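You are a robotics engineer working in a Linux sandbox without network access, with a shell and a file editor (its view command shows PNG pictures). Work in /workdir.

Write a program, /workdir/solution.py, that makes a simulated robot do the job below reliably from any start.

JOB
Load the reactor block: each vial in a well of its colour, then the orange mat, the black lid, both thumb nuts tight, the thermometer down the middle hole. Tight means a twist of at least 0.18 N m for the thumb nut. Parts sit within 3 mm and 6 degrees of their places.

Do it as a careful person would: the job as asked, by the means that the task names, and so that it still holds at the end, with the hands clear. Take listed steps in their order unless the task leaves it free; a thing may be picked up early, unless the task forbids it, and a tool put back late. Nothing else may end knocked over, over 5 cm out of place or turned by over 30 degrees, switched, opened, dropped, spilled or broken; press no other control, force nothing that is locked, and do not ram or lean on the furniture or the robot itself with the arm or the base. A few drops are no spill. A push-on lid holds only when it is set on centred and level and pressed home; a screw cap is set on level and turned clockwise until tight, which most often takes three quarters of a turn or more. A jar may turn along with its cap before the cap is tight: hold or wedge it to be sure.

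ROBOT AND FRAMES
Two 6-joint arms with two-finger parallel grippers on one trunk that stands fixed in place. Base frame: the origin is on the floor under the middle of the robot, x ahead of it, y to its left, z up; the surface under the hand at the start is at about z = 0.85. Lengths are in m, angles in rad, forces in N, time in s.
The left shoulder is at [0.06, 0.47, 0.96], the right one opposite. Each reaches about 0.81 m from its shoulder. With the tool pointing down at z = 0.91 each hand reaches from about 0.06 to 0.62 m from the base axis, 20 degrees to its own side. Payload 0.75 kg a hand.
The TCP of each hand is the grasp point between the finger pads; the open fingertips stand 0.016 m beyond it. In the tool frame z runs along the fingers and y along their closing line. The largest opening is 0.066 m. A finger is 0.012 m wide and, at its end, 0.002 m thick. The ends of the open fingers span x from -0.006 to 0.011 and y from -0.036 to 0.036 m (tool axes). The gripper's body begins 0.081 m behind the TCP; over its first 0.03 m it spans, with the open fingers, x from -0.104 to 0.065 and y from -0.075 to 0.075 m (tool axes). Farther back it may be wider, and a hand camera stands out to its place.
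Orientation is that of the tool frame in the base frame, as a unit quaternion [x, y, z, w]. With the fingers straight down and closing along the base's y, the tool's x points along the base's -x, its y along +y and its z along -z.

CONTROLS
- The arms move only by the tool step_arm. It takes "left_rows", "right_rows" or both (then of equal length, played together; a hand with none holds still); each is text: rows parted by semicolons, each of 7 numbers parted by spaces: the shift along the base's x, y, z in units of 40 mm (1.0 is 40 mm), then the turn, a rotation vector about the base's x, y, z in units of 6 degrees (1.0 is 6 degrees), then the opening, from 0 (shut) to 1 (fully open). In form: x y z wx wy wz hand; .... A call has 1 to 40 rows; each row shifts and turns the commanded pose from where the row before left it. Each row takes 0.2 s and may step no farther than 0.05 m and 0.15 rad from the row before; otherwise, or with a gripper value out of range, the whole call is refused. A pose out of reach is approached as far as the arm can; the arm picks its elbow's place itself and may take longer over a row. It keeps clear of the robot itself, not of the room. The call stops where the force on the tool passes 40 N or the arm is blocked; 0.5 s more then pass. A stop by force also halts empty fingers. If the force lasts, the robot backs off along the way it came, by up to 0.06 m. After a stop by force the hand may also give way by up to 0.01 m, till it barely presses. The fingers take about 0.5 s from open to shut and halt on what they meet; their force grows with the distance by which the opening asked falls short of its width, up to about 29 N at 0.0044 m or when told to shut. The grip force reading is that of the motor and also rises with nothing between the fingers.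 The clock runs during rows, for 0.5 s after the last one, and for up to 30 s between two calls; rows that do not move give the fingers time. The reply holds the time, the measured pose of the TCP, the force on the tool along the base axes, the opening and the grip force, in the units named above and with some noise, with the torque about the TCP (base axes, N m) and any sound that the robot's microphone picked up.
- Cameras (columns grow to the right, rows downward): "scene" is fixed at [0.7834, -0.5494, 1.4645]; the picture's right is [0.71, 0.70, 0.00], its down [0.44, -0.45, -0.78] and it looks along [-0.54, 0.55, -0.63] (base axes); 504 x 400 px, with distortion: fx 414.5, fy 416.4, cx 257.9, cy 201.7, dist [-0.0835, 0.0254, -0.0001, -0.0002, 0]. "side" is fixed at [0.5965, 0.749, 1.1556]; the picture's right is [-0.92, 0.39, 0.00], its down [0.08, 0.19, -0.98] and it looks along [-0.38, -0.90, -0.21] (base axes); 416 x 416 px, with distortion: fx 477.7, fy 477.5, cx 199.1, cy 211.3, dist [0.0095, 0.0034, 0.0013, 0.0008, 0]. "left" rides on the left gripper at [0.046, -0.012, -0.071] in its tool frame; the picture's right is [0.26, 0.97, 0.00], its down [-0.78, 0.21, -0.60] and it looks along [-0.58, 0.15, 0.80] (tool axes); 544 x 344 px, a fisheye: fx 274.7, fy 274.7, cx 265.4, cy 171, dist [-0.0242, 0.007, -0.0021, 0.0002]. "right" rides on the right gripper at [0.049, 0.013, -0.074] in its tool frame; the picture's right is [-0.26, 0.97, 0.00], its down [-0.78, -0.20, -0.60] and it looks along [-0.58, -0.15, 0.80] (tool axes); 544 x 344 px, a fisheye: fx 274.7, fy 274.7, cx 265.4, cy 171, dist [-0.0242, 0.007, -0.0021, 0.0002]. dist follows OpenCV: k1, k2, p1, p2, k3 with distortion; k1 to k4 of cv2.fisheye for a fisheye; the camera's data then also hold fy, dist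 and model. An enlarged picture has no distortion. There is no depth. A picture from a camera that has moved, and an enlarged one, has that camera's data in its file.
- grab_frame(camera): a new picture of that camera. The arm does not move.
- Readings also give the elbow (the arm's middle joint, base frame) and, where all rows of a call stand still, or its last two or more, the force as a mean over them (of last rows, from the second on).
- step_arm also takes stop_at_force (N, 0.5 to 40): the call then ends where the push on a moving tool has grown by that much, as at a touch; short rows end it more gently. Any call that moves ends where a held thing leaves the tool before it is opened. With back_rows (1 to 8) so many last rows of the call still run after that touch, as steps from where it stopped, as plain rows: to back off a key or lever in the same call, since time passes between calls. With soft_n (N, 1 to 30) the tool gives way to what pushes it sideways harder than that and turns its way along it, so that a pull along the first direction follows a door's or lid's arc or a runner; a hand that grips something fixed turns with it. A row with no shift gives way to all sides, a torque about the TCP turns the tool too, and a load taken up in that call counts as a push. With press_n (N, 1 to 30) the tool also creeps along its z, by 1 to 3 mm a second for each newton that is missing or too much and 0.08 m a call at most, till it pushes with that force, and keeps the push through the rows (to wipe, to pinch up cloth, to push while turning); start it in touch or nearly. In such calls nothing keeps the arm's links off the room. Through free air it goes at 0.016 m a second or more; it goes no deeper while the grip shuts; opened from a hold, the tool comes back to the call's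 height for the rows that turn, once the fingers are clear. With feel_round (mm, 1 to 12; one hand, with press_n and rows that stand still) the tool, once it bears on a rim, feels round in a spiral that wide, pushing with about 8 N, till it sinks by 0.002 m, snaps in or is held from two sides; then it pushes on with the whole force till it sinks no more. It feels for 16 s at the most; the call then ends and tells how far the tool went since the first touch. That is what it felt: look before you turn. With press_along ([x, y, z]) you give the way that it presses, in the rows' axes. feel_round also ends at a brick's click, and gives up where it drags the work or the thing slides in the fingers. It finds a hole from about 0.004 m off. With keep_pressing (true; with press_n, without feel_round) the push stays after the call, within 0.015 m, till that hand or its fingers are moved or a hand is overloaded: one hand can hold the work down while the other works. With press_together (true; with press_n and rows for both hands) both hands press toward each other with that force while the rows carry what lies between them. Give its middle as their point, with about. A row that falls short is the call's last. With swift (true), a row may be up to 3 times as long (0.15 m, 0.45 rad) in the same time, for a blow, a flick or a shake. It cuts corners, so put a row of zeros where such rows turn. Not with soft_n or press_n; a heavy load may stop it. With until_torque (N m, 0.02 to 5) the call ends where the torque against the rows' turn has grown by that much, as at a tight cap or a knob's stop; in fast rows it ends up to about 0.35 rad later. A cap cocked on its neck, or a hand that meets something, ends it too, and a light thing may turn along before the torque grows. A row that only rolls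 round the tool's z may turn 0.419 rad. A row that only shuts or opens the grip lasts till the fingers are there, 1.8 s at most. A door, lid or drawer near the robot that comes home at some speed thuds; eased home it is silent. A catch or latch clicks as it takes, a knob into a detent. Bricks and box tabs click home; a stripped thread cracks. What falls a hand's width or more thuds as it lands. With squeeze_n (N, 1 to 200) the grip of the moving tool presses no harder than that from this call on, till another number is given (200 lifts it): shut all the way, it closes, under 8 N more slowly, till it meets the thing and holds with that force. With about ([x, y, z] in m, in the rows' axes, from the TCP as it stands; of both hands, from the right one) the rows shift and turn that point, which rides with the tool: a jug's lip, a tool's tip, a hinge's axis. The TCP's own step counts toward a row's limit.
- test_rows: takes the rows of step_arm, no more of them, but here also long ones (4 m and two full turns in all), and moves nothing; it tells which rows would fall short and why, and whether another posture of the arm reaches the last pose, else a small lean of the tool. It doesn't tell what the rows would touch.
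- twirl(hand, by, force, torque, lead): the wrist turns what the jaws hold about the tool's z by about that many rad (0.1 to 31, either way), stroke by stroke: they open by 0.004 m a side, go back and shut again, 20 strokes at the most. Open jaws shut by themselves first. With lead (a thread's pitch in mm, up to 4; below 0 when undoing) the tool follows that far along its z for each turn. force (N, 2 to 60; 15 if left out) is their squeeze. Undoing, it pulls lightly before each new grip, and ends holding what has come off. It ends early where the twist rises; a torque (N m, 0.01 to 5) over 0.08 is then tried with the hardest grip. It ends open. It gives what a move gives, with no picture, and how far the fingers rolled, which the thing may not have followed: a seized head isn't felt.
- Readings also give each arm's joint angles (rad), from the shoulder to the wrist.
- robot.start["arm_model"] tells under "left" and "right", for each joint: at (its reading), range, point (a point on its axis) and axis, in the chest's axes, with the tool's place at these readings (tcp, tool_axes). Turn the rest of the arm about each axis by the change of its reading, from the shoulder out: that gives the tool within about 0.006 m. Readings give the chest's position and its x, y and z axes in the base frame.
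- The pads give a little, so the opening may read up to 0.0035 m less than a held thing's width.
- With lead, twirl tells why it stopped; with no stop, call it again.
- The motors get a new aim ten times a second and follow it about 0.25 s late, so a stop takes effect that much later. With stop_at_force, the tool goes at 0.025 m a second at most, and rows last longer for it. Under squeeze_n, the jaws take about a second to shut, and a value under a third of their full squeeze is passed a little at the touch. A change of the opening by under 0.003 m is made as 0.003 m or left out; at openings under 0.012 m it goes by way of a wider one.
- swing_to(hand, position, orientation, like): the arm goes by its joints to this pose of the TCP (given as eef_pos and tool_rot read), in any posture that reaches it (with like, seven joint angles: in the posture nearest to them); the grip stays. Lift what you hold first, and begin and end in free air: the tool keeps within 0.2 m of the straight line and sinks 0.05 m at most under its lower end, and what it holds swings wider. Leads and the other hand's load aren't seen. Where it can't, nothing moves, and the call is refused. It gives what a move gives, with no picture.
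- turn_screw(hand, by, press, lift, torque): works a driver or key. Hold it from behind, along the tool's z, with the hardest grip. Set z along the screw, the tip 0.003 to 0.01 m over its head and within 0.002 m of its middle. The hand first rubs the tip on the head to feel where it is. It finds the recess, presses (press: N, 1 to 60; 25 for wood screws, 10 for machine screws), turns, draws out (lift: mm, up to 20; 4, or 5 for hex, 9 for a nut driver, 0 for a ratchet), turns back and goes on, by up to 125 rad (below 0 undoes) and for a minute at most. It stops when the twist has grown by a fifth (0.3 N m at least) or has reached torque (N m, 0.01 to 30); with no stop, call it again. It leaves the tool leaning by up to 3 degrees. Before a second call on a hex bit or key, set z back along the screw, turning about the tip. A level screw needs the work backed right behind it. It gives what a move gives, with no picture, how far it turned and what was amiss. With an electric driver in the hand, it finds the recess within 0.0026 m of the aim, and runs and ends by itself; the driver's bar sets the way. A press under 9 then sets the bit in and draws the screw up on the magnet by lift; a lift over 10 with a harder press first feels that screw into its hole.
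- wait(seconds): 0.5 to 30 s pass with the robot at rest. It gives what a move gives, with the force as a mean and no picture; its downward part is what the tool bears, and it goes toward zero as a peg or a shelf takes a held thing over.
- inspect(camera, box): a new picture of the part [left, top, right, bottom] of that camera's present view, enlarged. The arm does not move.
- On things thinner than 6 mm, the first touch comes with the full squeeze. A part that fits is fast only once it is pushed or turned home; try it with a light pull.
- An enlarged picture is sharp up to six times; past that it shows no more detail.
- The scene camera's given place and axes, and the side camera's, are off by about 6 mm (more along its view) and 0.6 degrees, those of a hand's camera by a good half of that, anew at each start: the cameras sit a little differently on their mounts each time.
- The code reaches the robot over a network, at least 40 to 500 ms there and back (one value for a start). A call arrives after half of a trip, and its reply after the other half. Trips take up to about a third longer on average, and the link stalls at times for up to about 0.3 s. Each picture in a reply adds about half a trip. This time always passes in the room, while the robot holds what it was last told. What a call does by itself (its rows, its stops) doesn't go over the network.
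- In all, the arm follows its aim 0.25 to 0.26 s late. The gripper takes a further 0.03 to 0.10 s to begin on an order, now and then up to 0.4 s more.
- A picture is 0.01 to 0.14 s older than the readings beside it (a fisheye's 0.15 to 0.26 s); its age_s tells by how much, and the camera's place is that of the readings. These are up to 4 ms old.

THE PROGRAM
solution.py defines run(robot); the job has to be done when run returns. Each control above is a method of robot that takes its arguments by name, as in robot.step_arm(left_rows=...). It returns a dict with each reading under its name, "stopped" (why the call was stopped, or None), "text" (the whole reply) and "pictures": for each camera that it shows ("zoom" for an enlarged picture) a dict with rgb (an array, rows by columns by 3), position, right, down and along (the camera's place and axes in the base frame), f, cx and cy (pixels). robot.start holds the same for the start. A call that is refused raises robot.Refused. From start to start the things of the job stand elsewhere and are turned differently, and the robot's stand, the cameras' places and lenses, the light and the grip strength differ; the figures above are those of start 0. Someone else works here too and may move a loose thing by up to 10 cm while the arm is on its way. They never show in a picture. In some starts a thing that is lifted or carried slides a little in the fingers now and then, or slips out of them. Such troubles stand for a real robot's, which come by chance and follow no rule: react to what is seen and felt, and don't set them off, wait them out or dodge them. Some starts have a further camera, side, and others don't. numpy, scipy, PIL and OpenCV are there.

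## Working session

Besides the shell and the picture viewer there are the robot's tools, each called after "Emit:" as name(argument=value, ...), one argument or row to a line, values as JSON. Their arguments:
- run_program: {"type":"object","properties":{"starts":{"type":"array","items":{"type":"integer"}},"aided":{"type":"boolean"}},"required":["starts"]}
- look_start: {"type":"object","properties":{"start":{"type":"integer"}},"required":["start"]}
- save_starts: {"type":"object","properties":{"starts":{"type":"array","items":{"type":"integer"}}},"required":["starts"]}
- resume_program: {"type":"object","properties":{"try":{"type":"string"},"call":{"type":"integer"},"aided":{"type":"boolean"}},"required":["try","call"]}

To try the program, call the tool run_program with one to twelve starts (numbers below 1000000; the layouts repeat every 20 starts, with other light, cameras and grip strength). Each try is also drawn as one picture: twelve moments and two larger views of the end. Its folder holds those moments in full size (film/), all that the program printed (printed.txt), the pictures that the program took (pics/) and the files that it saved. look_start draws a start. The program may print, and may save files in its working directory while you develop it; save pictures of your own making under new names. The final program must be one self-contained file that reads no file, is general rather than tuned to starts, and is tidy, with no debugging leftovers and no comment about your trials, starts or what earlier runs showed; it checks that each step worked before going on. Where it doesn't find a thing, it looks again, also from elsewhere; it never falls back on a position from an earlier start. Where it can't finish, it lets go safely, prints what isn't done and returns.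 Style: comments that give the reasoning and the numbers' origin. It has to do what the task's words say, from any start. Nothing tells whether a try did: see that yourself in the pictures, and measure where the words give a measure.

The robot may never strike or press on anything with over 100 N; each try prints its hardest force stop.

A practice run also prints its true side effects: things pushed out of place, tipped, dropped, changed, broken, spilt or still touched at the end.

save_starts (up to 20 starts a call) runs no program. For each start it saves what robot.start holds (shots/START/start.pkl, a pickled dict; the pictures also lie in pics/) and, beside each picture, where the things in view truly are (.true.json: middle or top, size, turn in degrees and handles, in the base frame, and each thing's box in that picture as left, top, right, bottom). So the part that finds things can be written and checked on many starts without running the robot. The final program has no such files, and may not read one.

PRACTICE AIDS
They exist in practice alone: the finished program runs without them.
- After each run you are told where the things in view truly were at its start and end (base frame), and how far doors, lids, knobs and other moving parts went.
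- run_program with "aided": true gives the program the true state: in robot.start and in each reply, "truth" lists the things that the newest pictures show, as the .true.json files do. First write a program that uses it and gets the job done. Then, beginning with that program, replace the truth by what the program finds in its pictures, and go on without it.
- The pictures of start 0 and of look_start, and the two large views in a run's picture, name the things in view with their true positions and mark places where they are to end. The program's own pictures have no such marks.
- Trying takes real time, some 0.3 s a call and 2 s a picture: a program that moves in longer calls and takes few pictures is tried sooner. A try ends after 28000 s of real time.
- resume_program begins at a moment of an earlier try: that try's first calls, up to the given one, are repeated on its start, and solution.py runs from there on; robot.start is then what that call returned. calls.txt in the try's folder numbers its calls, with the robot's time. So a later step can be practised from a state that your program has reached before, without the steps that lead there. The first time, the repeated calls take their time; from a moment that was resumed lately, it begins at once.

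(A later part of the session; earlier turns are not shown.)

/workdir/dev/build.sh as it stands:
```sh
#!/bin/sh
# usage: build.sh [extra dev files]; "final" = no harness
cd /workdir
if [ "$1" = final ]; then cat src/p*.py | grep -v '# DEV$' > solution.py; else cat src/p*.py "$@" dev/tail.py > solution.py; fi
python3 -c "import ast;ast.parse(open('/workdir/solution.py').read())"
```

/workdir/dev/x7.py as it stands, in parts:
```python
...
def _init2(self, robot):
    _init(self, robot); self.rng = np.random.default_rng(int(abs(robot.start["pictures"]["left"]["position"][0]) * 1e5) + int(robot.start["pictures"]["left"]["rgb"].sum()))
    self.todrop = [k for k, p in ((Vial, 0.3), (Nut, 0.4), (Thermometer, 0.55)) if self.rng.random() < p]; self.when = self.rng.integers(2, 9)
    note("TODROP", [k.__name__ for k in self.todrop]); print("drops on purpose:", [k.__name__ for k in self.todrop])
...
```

```bash
sleep 45; cat /tmp/dry3.txt | tail -30; echo ----; tail -30 /tmp/dry7.txt; pgrep -fa dry.py
```

```text
route green vial left to [ 0.26 -0.02  0.85] cost 8.1 0.0 0.1 lean [0, 0]
route green vial right to goal cost 4.0 0.0 0.0 lean [0, 0]
route red vial left to [ 0.26 -0.02  0.85] cost 11.5 1.4 0.6 lean [20, 20]
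route red vial right to goal cost 5.5 0.0 1.5 lean [0, 0]
route yellow vial left to [ 0.26 -0.02  0.85] cost 9.6 0.0 0.1 lean [0, 0]
route yellow vial right to goal cost 5.5 0.0 1.5 lean [0, 0]
route purple vial left to [ 0.26 -0.02  0.85] cost 9.6 0.0 0.1 lean [0, 0]
route purple vial right to goal cost 5.5 0.0 1.5 lean [0, 0]
route yellow vial left to [ 0.26 -0.02  0.85] cost 9.6 0.0 0.1 lean [0, 0]
route yellow vial right to goal cost 5.5 0.0 1.5 lean [0, 0]
route orange mat right to goal cost 4.0 0.0 0.0 lean [0, 0]
shown orange mat 0.73 [120.   0.   0.]
route black lid right to goal cost 4.6 0.0 0.6 lean [0, 0]
shown black lid 0.58 [120.   0.   0.]
route thumb nut left to [ 0.26 -0.01  0.85] cost 8.0 0.0 0.0 lean [0, 0]
route thumb nut right to goal cost 4.0 0.0 0.0 lean [0, 0]
shown thumb nut 1.0 [ 0. 25.  0.]
mark 0.9 0.0 0.0 0.0 / 0.0 0.0 0.0 view [ 0. 25. 28.]
route thumb nut left to [ 0.26 -0.01  0.85] cost 8.1 0.0 0.0 lean [0, 0]
route thumb nut right to goal cost 4.1 0.0 0.1 lean [0, 0]
shown thumb nut 1.0 [-13.  22.   0.]
mark 0.9 0.0 0.0 0.0 / 0.0 0.0 0.0 view [-13.  22.  28.]
PRINT A thumb nut holds a twist of 0.44 N m.
PRINT A thumb nut holds a twist of 0.44 N m.
PRINT A thumb nut holds a twist of 0.44 N m.
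PRINT A thumb nut holds a twist of 0.44 N m.
route thermometer right to goal cost 14.9 4.4 6.5 lean [45, 45]
shown thermometer 1.0 [20. 35.  0.]
mark 0.9 0.0 0.0 0.0 / 0.0 0.0 0.0 view [20. 35. 75.]
PRINT The reactor block is loaded.
----
route green vial right to goal cost 5.6 0.1 1.5 lean [0, 0]
route yellow vial left to [ 0.33 -0.01  0.85] cost 10.1 0.2 0.2 lean [10, 10]
route yellow vial right to goal cost 5.7 0.3 1.5 lean [0, 0]
route purple vial left to [0.3  0.03 0.85] cost 8.8 0.0 0.0 lean [0, 0]
route purple vial right to goal cost 4.8 0.3 0.5 lean [10, 10]
route red vial left to [0.36 0.24 0.86] cost 27.6 4.0 2.9 lean [50, 40]
route red vial left to [ 0.39 -0.08  0.85] cost 16.6 3.2 4.0 lean [40, 50]
route red vial right to goal cost 5.5 0.0 1.5 lean [0, 0]
route orange mat right to goal cost 12.1 6.3 1.8 lean [0, 0]
shown orange mat 0.88 [-104.   60.    0.]
route black lid right to goal cost 4.6 0.0 0.6 lean [0, 0]
shown black lid 0.67 [-120.    0.    0.]
route thumb nut left to [0.3  0.01 0.85] cost 8.2 0.0 0.0 lean [0, 0]
route thumb nut right to goal cost 4.2 0.2 0.0 lean [0, 0]
shown thumb nut 1.0 [-22. -12.   0.]
mark 0.9 0.0 0.0 0.0 / 0.0 0.0 0.0 view [-22. -12.  28.]
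route thumb nut left to [0.3  0.03 0.85] cost 9.8 0.0 0.0 lean [0, 0]
route thumb nut right to goal cost 5.8 0.2 1.6 lean [10, 10]
shown thumb nut 1.0 [ 22. -13.   0.]
mark 0.9 0.0 0.0 0.0 / 0.0 0.0 0.0 view [ 22. -13.  28.]
PRINT A thumb nut holds a twist of 0.43 N m.
PRINT A thumb nut holds a twist of 0.44 N m.
PRINT A thumb nut holds a twist of 0.43 N m.
PRINT A thumb nut holds a twist of 0.44 N m.
route odd 10 cost lean [0,0]
route thermometer left to [ 0.41 -0.03  0.86] cost 29.1 9.4 2.0 lean [16, 5]
route thermometer right to goal cost 13.7 3.2 6.5 lean [45, 45]
shown thermometer 1.0 [-35. -20.   0.]
mark 0.9 0.0 0.0 0.0 / 0.0 0.0 0.0 view [-35. -20.  75.]
PRINT The reactor block is loaded.
```

```bash
cd /workdir && for d in runs/026*; do echo $d $(stat -c %y $d/pics/* 2>/dev/null | sort | sed -n '1p;$p' | cut -c12-19 | tr '\n' ' ') $(tail -1 $d/calls.txt | cut -c1-60); done
```

```text
runs/026_start501 00:00:00 00:00:00 1298 2244.9 s step_arm
runs/026_start502 00:00:00 00:00:00 1036 2042.3 s step_arm
runs/026_start505 00:00:00 00:00:00 1257 2200.2 s step_arm
runs/026_start509 00:00:00 00:00:00 1328 2310.7 s step_arm
runs/026_start512 00:00:00 00:00:00 1316 2612.5 s step_arm
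runs/026_start513 00:00:00 00:00:00 1106 2009.9 s step_arm
runs/026_start516 00:00:00 00:00:00 1077 2076.5 s step_arm
runs/026_start519 00:00:00 00:00:00 1435 2700.9 s step_arm
runs/026_start520 00:00:00 00:00:00 1237 2106.6 s step_arm
runs/026_start523 00:00:00 00:00:00 1209 2406.9 s step_arm
runs/026_start524 00:00:00 00:00:00 1101 2077.7 s step_arm
runs/026_start538 00:00:00 00:00:00 1371 2394.8 s step_arm
```

```bash
cd /workdir && sed -i 's/((Vial, 0.3), (Nut, 0.4), (Thermometer, 0.55))/((Vial, 0.45), (Nut, 0.5), (Thermometer, 0.65))/' dev/x7.py && rm -rf src_028 && cp -r src src_028 && dev/build.sh dev/x7.py && cat dev/tail.py
```

```text
# ======== dev harness (not part of the final program) ========
import pickle as _pickle, time as _time, traceback as _tb, sys as _sys, types as _types, io as _io
_SPY=[None]
def note(*a):
    s=_SPY[0]
    with open('notes.txt','a') as f: print('%d %d'%(s.base+len(s.log)-1,s.now),*a,file=f)
def change(A,B):
    return ' '.join('%.1f'%v for v in (B[:3,3]-A[:3,3])*1e3)+' / '+' '.join('%.1f'%v for v in turn_between(A,B)/DEG)
def seen(name):
    return [(*t['centre'],round(t['yaw']),t.get('tilt')) for t in (_SPY[0].log[-1][2].get('truth') or []) if t['name']==name]
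class Spy:
    def __init__(s, robot):
        s._r = robot; s.Refused = robot.Refused; s.start = robot.start; s.log = [('start', {}, s._strip(robot.start))]; s.base=0; s.now=0
    def _strip(s, r):
        r = dict(r); r['pictures'] = {k: {a: b for a, b in p.items() if a != 'rgb'} for k, p in r.get('pictures', {}).items()}; return r
    def __getattr__(s, name):
        f = getattr(s._r, name)
        def call(**k):
            t = _time.time(); r = f(**k); e = s._strip(r); e['real'] = _time.time() - t; s.log.append((name, k, e)); s.now=r.get('time',s.now); return r
        return call
    def save(s): _pickle.dump(s.log, open('log.pkl', 'wb'))
def state_of(job):
    for a in job.arms:
        if not hasattr(a,'shot0'): a.shot0=_SPY[0].log[0][2]['pictures'][a.side]
    arms=[{k:(job.things.index(v) if k=='load' and v else v) for k,v in vars(a).items() if k not in('robot','first_picture')} for a in job.arms]
    for a in arms: a['reply']=_SPY[0]._strip(a['reply'])
    return dict(arms=arms,poses=[t.pose for t in job.things],block=job.block.pose,colours=job.block.colours,rack=job.rack.pose,supports=job.stands,
        placed=[job.things.index(t) for t in job.placed],tours=job.tours,tight=[job.things.index(t) for t in getattr(job,'tight',[])],working=job.arms.index(job.working),call=_SPY[0].base+len(_SPY[0].log)-1,extra=getattr(job,'extra',None))
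def checkpoint(job,name):
    st=state_of(job); _pickle.dump(st,open('cp_%s.pkl'%name,'wb')); note('CHECKPOINT',name)
def reply_key(r): return np.r_[r['left_eef_pos'],r['right_eef_pos']] if 'left_eef_pos' in r else np.tile(list(r['pictures'].values())[0]['position'],2)
def restore(robot,st=None):
    if st is None: st=min(STATES,key=lambda s:np.abs(s['key']-reply_key(robot.start)).sum())
    arms=[Arm.__new__(Arm) for _ in range(2)]; job=Job.__new__(Job); Bench.__init__(job,arms); job.calibrated=True; job.mishaps=(Trouble,robot.Refused); job.tours=st.get('tours',1); job.tight=[job.things[k] for k in st.get('tight',[])]
    for a,d in zip(arms,st['arms']):
        vars(a).update(d); a.robot=robot
        if 'first_shot' in d: a.shot0=d['first_shot']
        a.first_picture=Picture.__new__(Picture); sh=a.shot0
        vars(a.first_picture).update(f=sh['f'],middle=np.array([sh['cx'],sh['cy']]),lens=sh['dist'],open=np.ones((344,544)),rgb=np.zeros((344,544,3),np.float32),arm=a)
        a.dazzled=d.get('dazzled',False)
        if 'bench_colour' not in d: a.bench_colour=np.float32([1.07,1.03,.9])
        if a.load is not None: a.load=job.things[a.load]
    for t,T in zip(job.things,st['poses']): t.pose=T
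    job.block.pose,job.block.colours,job.rack.pose,job.stands=st['block'],st['colours'],st['rack'],st['supports']
    job.placed=[job.things[k] for k in sorted(st['placed'])]; job.working=arms[st['working']]; job.extra=st['extra']
    if _SPY[0]: _SPY[0].base=st['call']; open('base.txt','w').write(str(st['call']))
    return job
_run = run
def run(robot):
    spy = _SPY[0] = Spy(robot)
    try: _run(spy)
    except Exception: note(_tb.format_exc()); print(_tb.format_exc()[-300:])
    finally: spy.save()
```

Emit:
run_program(
  starts=[626,627,628,630,631,634,635,637],
  aided=true,
)

```text
start 626: the program ran to its end; ended at 2466 s after 1397 calls; force stops 0; side effects: none; picture: runs/028_start626/film.png
truly, at the start (base frame, m): reactor block middle [0.366, -0.036, 0.891], turned -87.0 degrees; red vial middle [0.465, 0.091, 0.872], turned -174.0 degrees; yellow vial middle [0.297, 0.31, 0.872], turned -36.0 degrees; green vial middle [0.388, 0.109, 0.872], turned 31.0 degrees; blue vial middle [0.342, 0.113, 0.872], turned -160.0 degrees; purple vial middle [0.423, 0.12, 0.872], turned 77.0 degrees; blue vial middle [0.463, 0.301, 0.872], turned 2.0 degrees; purple vial middle [0.247, 0.297, 0.872], turned 72.0 degrees; red vial middle [0.253, 0.167, 0.872], turned 50.0 degrees; yellow vial middle [0.249, 0.213, 0.872], turned 82.0 degrees; green vial middle [0.408, 0.323, 0.872], turned 31.0 degrees; seal mat middle [0.486, -0.043, 0.862], turned -74.0 degrees; reactor lid middle [0.26, -0.017, 0.865], turned -91.0 degrees; thermometer middle [0.469, 0.247, 0.904], turned -90.0 degrees; thumb nut middle [0.264, 0.117, 0.858], turned 21.0 degrees; thumb nut middle [0.352, 0.312, 0.858], turned 144.0 degrees
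truly, at the end (base frame, m): reactor block middle [0.365, -0.042, 0.891], turned -87.0 degrees; red vial middle [0.347, 0.017, 0.88], turned 115.0 degrees; yellow vial middle [0.382, -0.071, 0.88], turned 156.0 degrees; green vial middle [0.351, -0.043, 0.88], turned 142.0 degrees; blue vial middle [0.377, 0.019, 0.88], turned 70.0 degrees; purple vial middle [0.379, -0.011, 0.88], turned 58.0 degrees; blue vial middle [0.352, -0.072, 0.88], turned 20.0 degrees; purple vial middle [0.354, -0.102, 0.88], turned -77.0 degrees; red vial middle [0.38, -0.041, 0.88], turned 69.0 degrees; yellow vial middle [0.349, -0.012, 0.88], turned 101.0 degrees; green vial middle [0.383, -0.101, 0.88], turned 23.0 degrees; seal mat middle [0.366, -0.041, 0.905], turned -87.0 degrees; reactor lid middle [0.366, -0.042, 0.913], turned -87.0 degrees; thermometer middle [0.365, -0.042, 0.896], turned -16.0 degrees; thumb nut middle [0.37, -0.131, 0.926], turned 168.0 degrees; thumb nut middle [0.361, 0.047, 0.926], turned -116.0 degrees
drops on purpose: ['Vial', 'Thermometer']
Looking again: dropped on purpose.
A thumb nut holds a twist of 0.28 N m.
A thumb nut holds a twist of 0.28 N m.
A thumb nut holds a twist of 0.28 N m.
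A thumb nut holds a twist of 0.28 N m.
Looking again: dropped on purpose.
Looking again: the thermometer is nowhere to be seen.
The reactor block is loaded.

start 627: the program ran to its end; ended at 2269 s after 1316 calls; force stops 0; side effects: none; picture: runs/028_start627/film.png
truly, at the start (base frame, m): reactor block middle [0.429, -0.151, 0.891], turned -97.0 degrees; red vial middle [0.292, 0.219, 0.872], turned 163.0 degrees; yellow vial middle [0.378, 0.224, 0.872], turned 26.0 degrees; green vial middle [0.334, 0.213, 0.872], turned 122.0 degrees; blue vial middle [0.316, -0.016, 0.872], turned 66.0 degrees; purple vial middle [0.456, 0.25, 0.872], turned -44.0 degrees; blue vial middle [0.305, 0.064, 0.872], turned -102.0 degrees; purple vial middle [0.516, 0.008, 0.872], turned -38.0 degrees; red vial middle [0.317, 0.022, 0.872], turned 148.0 degrees; yellow vial middle [0.417, 0.01, 0.872], turned -75.0 degrees; green vial middle [0.477, 0.105, 0.876], turned -90.0 degrees; seal mat middle [0.547, -0.157, 0.862], turned -78.0 degrees; reactor lid middle [0.325, -0.157, 0.865], turned -93.0 degrees; thermometer middle [0.519, 0.147, 0.904], turned -90.0 degrees; thumb nut middle [0.43, 0.192, 0.858], turned 165.0 degrees; thumb nut middle [0.367, 0.15, 0.876], turned -20.0 degrees
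truly, at the end (base frame, m): reactor block middle [0.416, -0.148, 0.891], turned -97.0 degrees; red vial middle [0.409, -0.086, 0.88], turned 93.0 degrees; yellow vial middle [0.405, -0.116, 0.88], turned 18.0 degrees; green vial middle [0.424, -0.209, 0.88], turned -122.0 degrees; blue vial middle [0.398, -0.175, 0.88], turned 149.0 degrees; purple vial middle [0.435, -0.119, 0.88], turned 59.0 degrees; blue vial middle [0.438, -0.09, 0.88], turned -129.0 degrees; purple vial middle [0.394, -0.205, 0.88], turned -163.0 degrees; red vial middle [0.431, -0.149, 0.88], turned 155.0 degrees; yellow vial middle [0.427, -0.179, 0.88], turned 8.0 degrees; green vial middle [0.401, -0.146, 0.88], turned 156.0 degrees; seal mat middle [0.416, -0.148, 0.905], turned -97.0 degrees; reactor lid middle [0.416, -0.148, 0.913], turned -97.0 degrees; thermometer middle [0.416, -0.148, 0.896], turned -68.0 degrees; thumb nut middle [0.427, -0.059, 0.926], turned 137.0 degrees; thumb nut middle [0.405, -0.236, 0.926], turned 7.0 degrees
drops on purpose: ['Vial']
Looking again: dropped on purpose.
A thumb nut holds a twist of 0.26 N m.
A thumb nut holds a twist of 0.24 N m.
A thumb nut holds a twist of 0.35 N m.
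A thumb nut holds a twist of 0.31 N m.
The reactor block is loaded.

start 628: the program ran to its end; ended at 2575 s after 1357 calls; force stops 0; side effects: beaker small tipped; beaker small was pushed out of place; picture: runs/028_start628/film.png
truly, at the start (base frame, m): reactor block middle [0.382, -0.164, 0.891], turned -89.0 degrees; red vial middle [0.36, 0.156, 0.872], turned 152.0 degrees; yellow vial middle [0.441, -0.079, 0.872], turned 128.0 degrees; green vial middle [0.412, 0.173, 0.872], turned 83.0 degrees; blue vial middle [0.302, 0.148, 0.872], turned 173.0 degrees; purple vial middle [0.419, 0.241, 0.872], turned -124.0 degrees; blue vial middle [0.248, 0.022, 0.872], turned 122.0 degrees; purple vial middle [0.246, -0.027, 0.872], turned -73.0 degrees; red vial middle [0.419, -0.034, 0.872], turned 23.0 degrees; yellow vial middle [0.324, 0.214, 0.872], turned 28.0 degrees; green vial middle [0.458, 0.187, 0.872], turned -121.0 degrees; seal mat middle [0.496, -0.228, 0.862], turned -90.0 degrees; reactor lid middle [0.265, -0.16, 0.865], turned -95.0 degrees; thermometer middle [0.469, 0.097, 0.904], turned -90.0 degrees; thumb nut middle [0.297, -0.042, 0.858], turned -26.0 degrees; thumb nut middle [0.372, 0.057, 0.876], turned -132.0 degrees
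truly, at the end (base frame, m): reactor block middle [0.376, -0.166, 0.891], turned -89.0 degrees; red vial middle [0.36, -0.105, 0.88], turned 126.0 degrees; yellow vial middle [0.391, -0.195, 0.88], turned -141.0 degrees; green vial middle [0.391, -0.225, 0.88], turned 174.0 degrees; blue vial middle [0.361, -0.196, 0.88], turned 38.0 degrees; purple vial middle [0.361, -0.226, 0.88], turned -139.0 degrees; blue vial middle [0.39, -0.105, 0.88], turned 123.0 degrees; purple vial middle [0.39, -0.135, 0.88], turned 22.0 degrees; red vial middle [0.391, -0.166, 0.88], turned -112.0 degrees; yellow vial middle [0.36, -0.136, 0.88], turned -153.0 degrees; green vial middle [0.361, -0.166, 0.88], turned 60.0 degrees; seal mat middle [0.376, -0.165, 0.905], turned -90.0 degrees; reactor lid middle [0.376, -0.166, 0.913], turned -89.0 degrees; thermometer middle [0.376, -0.165, 0.896], turned 21.0 degrees; thumb nut middle [0.375, -0.077, 0.926], turned -2.0 degrees; thumb nut middle [0.377, -0.255, 0.926], turned -33.0 degrees
drops on purpose: ['Vial', 'Thermometer']
Looking again: dropped on purpose.
A thumb nut holds a twist of 0.26 N m.
A thumb nut holds a twist of 0.23 N m.
A thumb nut holds a twist of 0.33 N m.
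A thumb nut holds a twist of 0.25 N m.
Looking again: dropped on purpose.
Looking again: the fingers missed the thermometer.
The reactor block is loaded.

start 630: the program ran to its end; ended at 3103 s after 1678 calls; force stops 0; side effects: rx thermometer on the floor; picture: runs/028_start630/film.png
truly, at the start (base frame, m): reactor block middle [0.42, -0.212, 0.891], turned -92.0 degrees; red vial middle [0.435, -0.037, 0.876], turned -90.0 degrees; yellow vial middle [0.466, 0.147, 0.872], turned -141.0 degrees; green vial middle [0.308, -0.024, 0.872], turned 94.0 degrees; blue vial middle [0.289, -0.075, 0.872], turned 101.0 degrees; purple vial middle [0.317, 0.078, 0.872], turned 64.0 degrees; blue vial middle [0.338, 0.127, 0.872], turned -93.0 degrees; purple vial middle [0.427, 0.1, 0.872], turned -132.0 degrees; red vial middle [0.368, -0.07, 0.872], turned 166.0 degrees; yellow vial middle [0.377, 0.111, 0.872], turned 134.0 degrees; green vial middle [0.413, -0.071, 0.872], turned 51.0 degrees; seal mat middle [0.555, -0.212, 0.862], turned -86.0 degrees; reactor lid middle [0.332, -0.216, 0.865], turned -96.0 degrees; thermometer middle [0.519, 0.047, 0.904], turned -90.0 degrees; thumb nut middle [0.306, 0.038, 0.858], turned 89.0 degrees; thumb nut middle [0.528, -0.005, 0.876], turned -155.0 degrees
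truly, at the end (base frame, m): reactor block middle [0.412, -0.214, 0.891], turned -92.0 degrees; red vial middle [0.4, -0.153, 0.88], turned -107.0 degrees; yellow vial middle [0.399, -0.184, 0.88], turned -57.0 degrees; green vial middle [0.397, -0.213, 0.88], turned -102.0 degrees; blue vial middle [0.43, -0.155, 0.88], turned -172.0 degrees; purple vial middle [0.429, -0.184, 0.88], turned -74.0 degrees; blue vial middle [0.396, -0.243, 0.88], turned 113.0 degrees; purple vial middle [0.395, -0.274, 0.88], turned 31.0 degrees; red vial middle [0.427, -0.215, 0.88], turned -108.0 degrees; yellow vial middle [0.426, -0.245, 0.88], turned 66.0 degrees; green vial middle [0.425, -0.274, 0.88], turned -121.0 degrees; seal mat middle [0.412, -0.214, 0.905], turned -92.0 degrees; reactor lid middle [0.412, -0.214, 0.913], turned -92.0 degrees; thermometer middle [0.081, -0.274, 0.013], turned -62.0 degrees; thumb nut middle [0.416, -0.125, 0.926], turned -6.0 degrees; thumb nut middle [0.409, -0.303, 0.926], turned -68.0 degrees
drops on purpose: ['Vial', 'Thermometer']
Looking again: dropped on purpose.
A thumb nut holds a twist of 0.28 N m.
A thumb nut holds a twist of 0.29 N m.
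A thumb nut holds a twist of 0.31 N m.
A thumb nut holds a twist of 0.30 N m.
Looking again: dropped on purpose.
Looking again: the thermometer isn't where it was.
Looking again: the thermometer isn't where it was.
Looking again: the thermometer isn't where it was.
Gave up: the thermometer isn't where it was. Not done: the thermometer.

start 631: the program ran to its end; ended at 4520 s after 2486 calls; force stops 3, the hardest at 40 N; side effects: rx nut2 is still touched; picture: runs/028_start631/film.png
truly, at the start (base frame, m): reactor block middle [0.388, -0.235, 0.891], turned -94.0 degrees; red vial middle [0.376, 0.156, 0.872], turned -175.0 degrees; yellow vial middle [0.317, -0.092, 0.872], turned 31.0 degrees; green vial middle [0.418, 0.134, 0.872], turned 32.0 degrees; blue vial middle [0.255, -0.072, 0.872], turned -101.0 degrees; purple vial middle [0.276, 0.128, 0.872], turned 60.0 degrees; blue vial middle [0.468, 0.132, 0.872], turned -60.0 degrees; purple vial middle [0.241, 0.05, 0.872], turned -150.0 degrees; red vial middle [0.317, 0.162, 0.872], turned 27.0 degrees; yellow vial middle [0.319, 0.115, 0.872], turned 23.0 degrees; green vial middle [0.382, 0.122, 0.872], turned -27.0 degrees; seal mat middle [0.498, -0.254, 0.862], turned -95.0 degrees; reactor lid middle [0.287, -0.317, 0.865], turned -79.0 degrees; thermometer middle [0.469, 0.047, 0.904], turned -90.0 degrees; thumb nut middle [0.341, 0.021, 0.876], turned -146.0 degrees; thumb nut middle [0.255, -0.009, 0.858], turned -78.0 degrees
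truly, at the end (base frame, m): reactor block middle [0.387, -0.239, 0.891], turned -94.0 degrees; red vial middle [0.402, -0.24, 0.88], turned 106.0 degrees; yellow vial middle [0.399, -0.27, 0.88], turned 126.0 degrees; green vial middle [0.372, -0.237, 0.88], turned -104.0 degrees; blue vial middle [0.407, -0.18, 0.88], turned 77.0 degrees; purple vial middle [0.368, -0.297, 0.88], turned -67.0 degrees; blue vial middle [0.37, -0.267, 0.88], turned 25.0 degrees; purple vial middle [0.404, -0.21, 0.88], turned 172.0 degrees; red vial middle [0.377, -0.178, 0.88], turned -150.0 degrees; yellow vial middle [0.374, -0.207, 0.88], turned -44.0 degrees; green vial middle [0.397, -0.299, 0.88], turned 138.0 degrees; seal mat middle [0.387, -0.239, 0.905], turned -94.0 degrees; reactor lid middle [0.387, -0.239, 0.913], turned -94.0 degrees; thermometer middle [0.469, 0.047, 0.904], turned -90.0 degrees; thumb nut middle [0.38, -0.328, 0.927], turned 77.0 degrees; thumb nut middle [0.062, -0.356, 0.846], turned 15.0 degrees
drops on purpose: ['Vial', 'Nut', 'Thermometer']
Looking again: dropped on purpose.
Looking again: the right arm stopped: stopped in row 4 (right hand): the force on the tool passed its limit at 40 N (the readings are from after the stop); the commanded pose is now the measured one.
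Looking again: the fingers met something beside the black lid.
Looking again: the right arm stopped: stopped in row 5 (right hand): the force on the tool passed its limit at 40 N (the readings are from after the stop); the commanded pose is now the measured one.
Looking again: the right arm stopped: stopped in row 19 (right hand): the force on the tool passed its limit at 40 N (the readings are from after the stop); the commanded pose is now the measured one.
Looking again: dropped on purpose.
Looking again: the thumb nut is nowhere to be seen.
Looking again: the thumb nut is nowhere to be seen.
Looking again: the thumb nut is nowhere to be seen.
Looking again: the thumb nut is nowhere to be seen.
Gave up: the thumb nut is nowhere to be seen. Not done: putting on the thumb nuts, tightening them, the thermometer.

start 634: the program ran to its end; ended at 2242 s after 1083 calls; force stops 0; side effects: none; picture: runs/028_start634/film.png
truly, at the start (base frame, m): reactor block middle [0.438, -0.212, 0.891], turned -85.0 degrees; red vial middle [0.462, 0.078, 0.873], turned 158.0 degrees; yellow vial middle [0.325, 0.155, 0.872], turned 164.0 degrees; green vial middle [0.44, 0.12, 0.872], turned -121.0 degrees; blue vial middle [0.292, -0.02, 0.872], turned -146.0 degrees; purple vial middle [0.404, 0.096, 0.872], turned 90.0 degrees; blue vial middle [0.47, -0.08, 0.872], turned 125.0 degrees; purple vial middle [0.393, -0.079, 0.872], turned -115.0 degrees; red vial middle [0.488, 0.159, 0.872], turned -176.0 degrees; yellow vial middle [0.289, 0.021, 0.872], turned 62.0 degrees; green vial middle [0.511, 0.097, 0.872], turned -48.0 degrees; seal mat middle [0.531, -0.211, 0.862], turned -91.0 degrees; reactor lid middle [0.323, -0.211, 0.865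], turned -95.0 degrees; thermometer middle [0.519, 0.047, 0.904], turned -90.0 degrees; thumb nut middle [0.338, 0.004, 0.876], turned 22.0 degrees; thumb nut middle [0.318, -0.065, 0.858], turned 30.0 degrees
truly, at the end (base frame, m): reactor block middle [0.434, -0.213, 0.891], turned -88.0 degrees; red vial middle [0.449, -0.212, 0.88], turned 11.0 degrees; yellow vial middle [0.418, -0.184, 0.88], turned -70.0 degrees; green vial middle [0.452, -0.273, 0.88], turned 179.0 degrees; blue vial middle [0.42, -0.244, 0.88], turned -53.0 degrees; purple vial middle [0.422, -0.274, 0.88], turned -93.0 degrees; blue vial middle [0.446, -0.153, 0.88], turned 157.0 degrees; purple vial middle [0.448, -0.183, 0.88], turned -16.0 degrees; red vial middle [0.417, -0.154, 0.88], turned 80.0 degrees; yellow vial middle [0.45, -0.243, 0.88], turned 155.0 degrees; green vial middle [0.419, -0.214, 0.88], turned 66.0 degrees; seal mat middle [0.434, -0.214, 0.905], turned -88.0 degrees; reactor lid middle [0.434, -0.214, 0.913], turned -88.0 degrees; thermometer middle [0.434, -0.213, 0.896], turned 168.0 degrees; thumb nut middle [0.43, -0.124, 0.926], turned -111.0 degrees; thumb nut middle [0.438, -0.302, 0.926], turned -178.0 degrees
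drops on purpose: []
A thumb nut holds a twist of 0.24 N m.
A thumb nut holds a twist of 0.25 N m.
A thumb nut holds a twist of 0.30 N m.
A thumb nut holds a twist of 0.29 N m.
The reactor block is loaded.

start 635: the program ran to its end; ended at 3242 s after 1715 calls; force stops 0; side effects: none; picture: runs/028_start635/film.png
truly, at the start (base frame, m): reactor block middle [0.397, -0.138, 0.891], turned -84.0 degrees; red vial middle [0.372, 0.246, 0.872], turned 180.0 degrees; yellow vial middle [0.443, 0.25, 0.872], turned 75.0 degrees; green vial middle [0.42, 0.215, 0.872], turned 178.0 degrees; blue vial middle [0.247, 0.224, 0.872], turned -31.0 degrees; purple vial middle [0.471, 0.214, 0.872], turned 65.0 degrees; blue vial middle [0.313, 0.007, 0.872], turned -167.0 degrees; purple vial middle [0.317, 0.198, 0.872], turned 142.0 degrees; red vial middle [0.248, 0.075, 0.872], turned -78.0 degrees; yellow vial middle [0.375, 0.201, 0.872], turned 99.0 degrees; green vial middle [0.25, -0.011, 0.872], turned -2.0 degrees; seal mat middle [0.497, -0.203, 0.862], turned -96.0 degrees; reactor lid middle [0.286, -0.203, 0.865], turned -105.0 degrees; thermometer middle [0.469, 0.147, 0.904], turned -90.0 degrees; thumb nut middle [0.356, 0.099, 0.876], turned -176.0 degrees; thumb nut middle [0.411, 0.005, 0.858], turned 126.0 degrees
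truly, at the end (base frame, m): reactor block middle [0.392, -0.141, 0.891], turned -82.0 degrees; red vial middle [0.369, -0.084, 0.88], turned 62.0 degrees; yellow vial middle [0.411, -0.168, 0.88], turned -126.0 degrees; green vial middle [0.377, -0.143, 0.88], turned 7.0 degrees; blue vial middle [0.398, -0.08, 0.88], turned -109.0 degrees; purple vial middle [0.386, -0.203, 0.88], turned 120.0 degrees; blue vial middle [0.382, -0.173, 0.88], turned -64.0 degrees; purple vial middle [0.402, -0.109, 0.88], turned 92.0 degrees; red vial middle [0.407, -0.139, 0.88], turned 155.0 degrees; yellow vial middle [0.373, -0.114, 0.88], turned -164.0 degrees; green vial middle [0.416, -0.199, 0.88], turned -144.0 degrees; seal mat middle [0.392, -0.142, 0.905], turned -82.0 degrees; reactor lid middle [0.392, -0.142, 0.913], turned -82.0 degrees; thermometer middle [0.495, 0.0, 0.884], turned -97.0 degrees; thumb nut middle [0.405, -0.229, 0.926], turned -122.0 degrees; thumb nut middle [0.379, -0.053, 0.926], turned 36.0 degrees
drops on purpose: ['Vial', 'Thermometer']
Looking again: dropped on purpose.
A thumb nut holds a twist of 0.27 N m.
A thumb nut holds a twist of 0.24 N m.
A thumb nut holds a twist of 0.34 N m.
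A thumb nut holds a twist of 0.28 N m.
Looking again: dropped on purpose.
Looking again: the thermometer is nowhere to be seen.
Looking again: the thermometer isn't where it was.
Looking again: the thermometer isn't where it was.
Gave up: the thermometer isn't where it was. Not done: the thermometer.

start 637: the program ran to its end; ended at 3540 s after 2032 calls; force stops 0; side effects: none; picture: runs/028_start637/film.png
truly, at the start (base frame, m): reactor block middle [0.44, -0.01, 0.891], turned -90.0 degrees; red vial middle [0.35, 0.092, 0.872], turned 90.0 degrees; yellow vial middle [0.4, 0.375, 0.872], turned 58.0 degrees; green vial middle [0.52, 0.364, 0.872], turned -84.0 degrees; blue vial middle [0.438, 0.323, 0.872], turned -134.0 degrees; purple vial middle [0.387, 0.324, 0.872], turned -115.0 degrees; blue vial middle [0.393, 0.163, 0.876], turned -90.0 degrees; purple vial middle [0.469, 0.286, 0.872], turned -32.0 degrees; red vial middle [0.451, 0.121, 0.872], turned -60.0 degrees; yellow vial middle [0.299, 0.165, 0.872], turned -53.0 degrees; green vial middle [0.31, 0.096, 0.872], turned -145.0 degrees; seal mat middle [0.544, 0.001, 0.862], turned -91.0 degrees; reactor lid middle [0.331, -0.05, 0.865], turned -88.0 degrees; thermometer middle [0.519, 0.247, 0.904], turned -90.0 degrees; thumb nut middle [0.483, 0.094, 0.858], turned -44.0 degrees; thumb nut middle [0.35, 0.145, 0.876], turned 30.0 degrees
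truly, at the end (base frame, m): reactor block middle [0.433, -0.011, 0.891], turned -90.0 degrees; red vial middle [0.418, 0.049, 0.88], turned -177.0 degrees; yellow vial middle [0.448, -0.042, 0.88], turned -32.0 degrees; green vial middle [0.418, -0.011, 0.88], turned -174.0 degrees; blue vial middle [0.418, -0.041, 0.88], turned -87.0 degrees; purple vial middle [0.417, -0.071, 0.88], turned -56.0 degrees; blue vial middle [0.448, 0.049, 0.88], turned -161.0 degrees; purple vial middle [0.448, 0.019, 0.88], turned 71.0 degrees; red vial middle [0.448, -0.012, 0.88], turned -29.0 degrees; yellow vial middle [0.418, 0.019, 0.88], turned -66.0 degrees; green vial middle [0.448, -0.071, 0.88], turned -145.0 degrees; seal mat middle [0.433, -0.011, 0.905], turned -90.0 degrees; reactor lid middle [0.433, -0.011, 0.913], turned -90.0 degrees; thermometer middle [0.555, 0.089, 0.884], turned -88.0 degrees; thumb nut middle [0.432, -0.1, 0.926], turned -115.0 degrees; thumb nut middle [0.434, 0.078, 0.926], turned 69.0 degrees
drops on purpose: ['Vial', 'Thermometer']
Looking again: dropped on purpose.
A thumb nut holds a twist of 0.29 N m.
A thumb nut holds a twist of 0.28 N m.
A thumb nut holds a twist of 0.39 N m.
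A thumb nut holds a twist of 0.26 N m.
Looking again: dropped on purpose.
Looking again: no hand can take the thermometer there.
Looking again: the thermometer is nowhere to be seen.
Looking again: the thermometer is nowhere to be seen.
Gave up: no hand can take the thermometer there. Not done: the thermometer.
```

```bash
cd /workdir && grep -n -A42 "route black lid" runs/028_start631/notes.txt | cut -c1-190 | head -120
```

```text
360:756 1371 route black lid right to goal cost 5.1 0.5 0.6 lean [3, 0]
361-760 1381 check black lid 0.81 -1.1 1.0 0.3 / 0.3 0.3 0.2
362-761 1383   aim 0 [[-0.2, 1.6], [-0.2, 1.8]] 15.6 q3 2.39
363-762 1385   aim 1 [[0.0, -0.6], [0.0, -0.6]] 15.9 q3 2.39
364-764 1389 TROUBLE the right arm stopped: stopped in row 4 (right hand): the force on the tool passed its limit at 40 N (the readings are from after the stop); the commanded pose is now th
365-840 1501 find block 0.86 0.2 0.2 0.3 / -0.0 0.1 0.1
366-840 1501 plate black lid 0.66 -0.6 -3.7 -0.5 / -1.7 -0.1 0.1
367-840 1501 thermometer 0.81 1.7 -0.0 1.8 / 0.1 -1.7 0.0
368-840 1501 fits thumb nut [(0.83, 1), (0.76, 1), (0.57, 1), (0.55, 0)]
369-846 1529 close thumb nut 0.96 1 [0.336 0.017 0.879]
370-855 1549 close thumb nut 0.84 1 [ 0.249 -0.012  0.861]
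371:855 1549 route black lid right to goal cost 4.8 0.2 0.6 lean [2, 0]
372-859 1556 check black lid 0.91 -0.6 -3.8 -0.1 / 1.2 0.4 -0.1
373-860 1558   aim 0 [[1.9, 0.8], [1.9, 0.8]] 15.6 q3 2.34
374-861 1560   aim 1 [[0.9, 0.7], [1.0, 0.6]] 15.7 q3 2.34
375-862 1562   aim 2 [[-1.3, -1.3], [-1.3, -1.3]] 16.0 q3 2.34
376-863 1564   aim 3 [[-0.1, 0.6], [-0.1, 0.6]] 15.8 q3 2.34
377-865 1569   nudge 7.9 7.5
378-866 1569 TROUBLE the fingers met something beside the black lid
379-945 1685 find block 0.86 -0.2 -0.0 -0.1 / -0.1 0.1 -0.0
380-945 1685 plate black lid 0.62 -0.7 -2.0 -1.0 / -0.5 -1.6 0.1
381-945 1685 thermometer 0.86 2.2 -0.2 1.9 / 0.0 -2.0 -0.0
382-945 1685 fits thumb nut [(0.84, 1), (0.81, 1), (0.5, 0), (0.49, 0)]
383-954 1719 close thumb nut 0.75 1 [ 0.249 -0.012  0.861]
384-962 1737 close thumb nut 0.94 1 [0.336 0.017 0.879]
385:962 1737 route black lid right to goal cost 4.8 0.2 0.6 lean [2, 0]
386-969 1752 check black lid 0.88 -0.2 -5.3 0.0 / 0.6 0.4 -0.1
387-970 1754   aim 0 [[1.7, 1.2], [1.7, 1.1]] 17.1 q3 2.36
388-971 1756   aim 1 [[-0.4, -0.8], [-0.4, -0.7]] 16.6 q3 2.36
389-973 1761 TROUBLE the right arm stopped: stopped in row 5 (right hand): the force on the tool passed its limit at 40 N (the readings are from after the stop); the commanded pose is now th
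390-999 1805 TROUBLE the right arm stopped: stopped in row 19 (right hand): the force on the tool passed its limit at 40 N (the readings are from after the stop); the commanded pose is now t
391-1083 1921 find block 0.87 -0.0 -0.3 -0.6 / 0.1 0.1 0.0
392-1083 1921 plate black lid 0.55 -2.4 -8.9 -1.9 / -2.4 -2.3 0.1
393-1083 1921 plate black lid 0.8 -4.6 6.3 -2.8 / 0.7 -3.1 -0.4
394-1083 1921 thermometer 0.87 1.4 0.0 1.7 / 0.3 -1.4 -0.0
395-1083 1921 fits thumb nut [(0.85, 1), (0.81, 1), (0.57, 1), (0.5, 0)]
396-1091 1956 close thumb nut 0.86 1 [ 0.249 -0.012  0.86 ]
397-1099 1974 close thumb nut 0.94 1 [0.336 0.017 0.879]
398:1099 1974 route black lid right to goal cost 5.2 0.6 0.6 lean [3, 0]
399-1104 1987 check black lid 0.79 -1.3 2.6 1.1 / 0.1 0.2 0.3
400-1105 1989   aim 0 [[5.2, 0.2], [5.3, -0.2]] 14.9 q3 2.39
401-1106 1991   aim 1 [[0.7, -0.2], [0.7, -0.3]] 14.5 q3 2.38
402-1108 1995   nudge 2.5 -1.2
403-1109 1997 grip black lid 0.0582 23.9 -0.8 -0.1 -1.5 / 0.2 -0.2 0.1
404-1113 2000 load black lid 0.87 0.3 1.1 -0.8 / -3.6 0.3 0.0 pad [ 0.4 -0.1  2.8] 0.87
405-1118 2007 load black lid 0.83 0.4 -0.2 0.8 / 2.0 -0.1 -0.1 pad [ 0.7 -0.   3.6] 0.83
406-1120 2008 block 0.72 0.6 0.4 0.3 / 0.0 0.2 -0.0
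407-1123 2014   aim 0 [[1.1, 0.2], [1.8, 0.2]] 5.7 q3 1.76
408-1124 2016   aim 1 [[-0.1, -0.3], [-0.1, -0.3]] 5.8 q3 1.76
409-1126 2020   nudge 3.2 -0.1
410-1126 2020 rim 0 -0.1 -1.4 0.4 -0.1 / -0.4 0.2 -0.1
411-1127 2022   slide 9 0.9 -1.4 0.5 0.9 / 0.3 0.1 0.0
412-1129 2025   nudge 4.6 2.5
413-1130 2027   nudge 2.5 2.0
414-1130 2027   slide 0 2.0 -0.5 0.7 2.0 / -0.0 -0.2 0.3
415-1136 2035 confirm black lid 0 0.82 -0.4 0.0 0.4 / 0.8 0.5 0.2
416-1136 2035 confirm black lid 6 0.84 -0.5 -0.0 0.5 / 0.7 1.1 0.3
417-1136 2035 confirm black lid 12 0.39 0.5 0.1 8.9 / 2.6 -0.8 -0.1
418-1136 2035 confirm black lid 18 0.39 0.6 -0.0 10.7 / 1.6 -0.8 0.0
419-1136 2035 confirm black lid 24 0.22 1.2 0.0 22.7 / 3.9 0.7 -0.1
420-1136 2035 confirm black lid 30 0.26 1.7 0.3 23.2 / 3.5 -3.1 -0.2
421-1136 2035 CHECKPOINT p12
422-1142 2046 close thumb nut 0.84 1 [ 0.249 -0.012  0.86 ]
423-1142 2046 route thumb nut right to goal cost 4.0 0.0 0.0 lean [0, 0]
424-1149 2057 check thumb nut 0.94 -0.0 -0.5 0.5 / 0.6 0.4 0.0
425-1150 2059   aim 0 [[-0.7, 1.8], [-0.3, 1.8]] 22.9 q3 1.37
426-1151 2061   aim 1 [[-0.9, -0.6], [-0.7, -0.6]] 23.4 q3 1.37
427-1153 2065 grip thumb nut 0.0254 24.0 0.3 -0.0 0.2 / 0.8 -0.3 -0.3
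428-1156 2068 load thumb nut 0.91 0.6 0.3 0.1 / -0.9 1.3 0.0 pad [ 0.8 -0.   9.3] 0.91
429-1162 2079 DROPPED thumb nut [(0.341, 0.021, 0.876, -146, 0), (0.374, -0.29, 0.926, 7, 0)]
430-1162 2079 TROUBLE dropped on purpose
431-1240 2191 find block 0.83 0.1 -0.1 0.1 / 0.0 0.0 0.2
432-1240 2191 thermometer 0.85 2.2 0.1 1.7 / 0.2 -1.9 0.0
433-1240 2191 fits thumb nut [(0.85, 1), (0.8, 1), (0.47, 0), (0.47, 0)]
434-1248 2222 close thumb nut 0.96 1 [0.336 0.017 0.879]
435-1256 2240 close thumb nut 0.84 1 [ 0.365 -0.295  0.928]
436-1264 2257 close thumb nut 0.93 1 [0.336 0.017 0.879]
437-1264 2257 route thumb nut right to goal cost 4.7 0.2 0.5 lean [10, 10]
438-1269 2271 check thumb nut 1.0 -0.4 0.3 -0.1 / 1.3 -0.6 0.0
439-1271 2274   aim 0 [[2.2, -0.2], [2.2, -0.3]] 17.7 q3 1.19
440-1272 2276   aim 1 [[-0.6, 0.8], [-0.6, 0.8]] 18.0 q3 1.19
```

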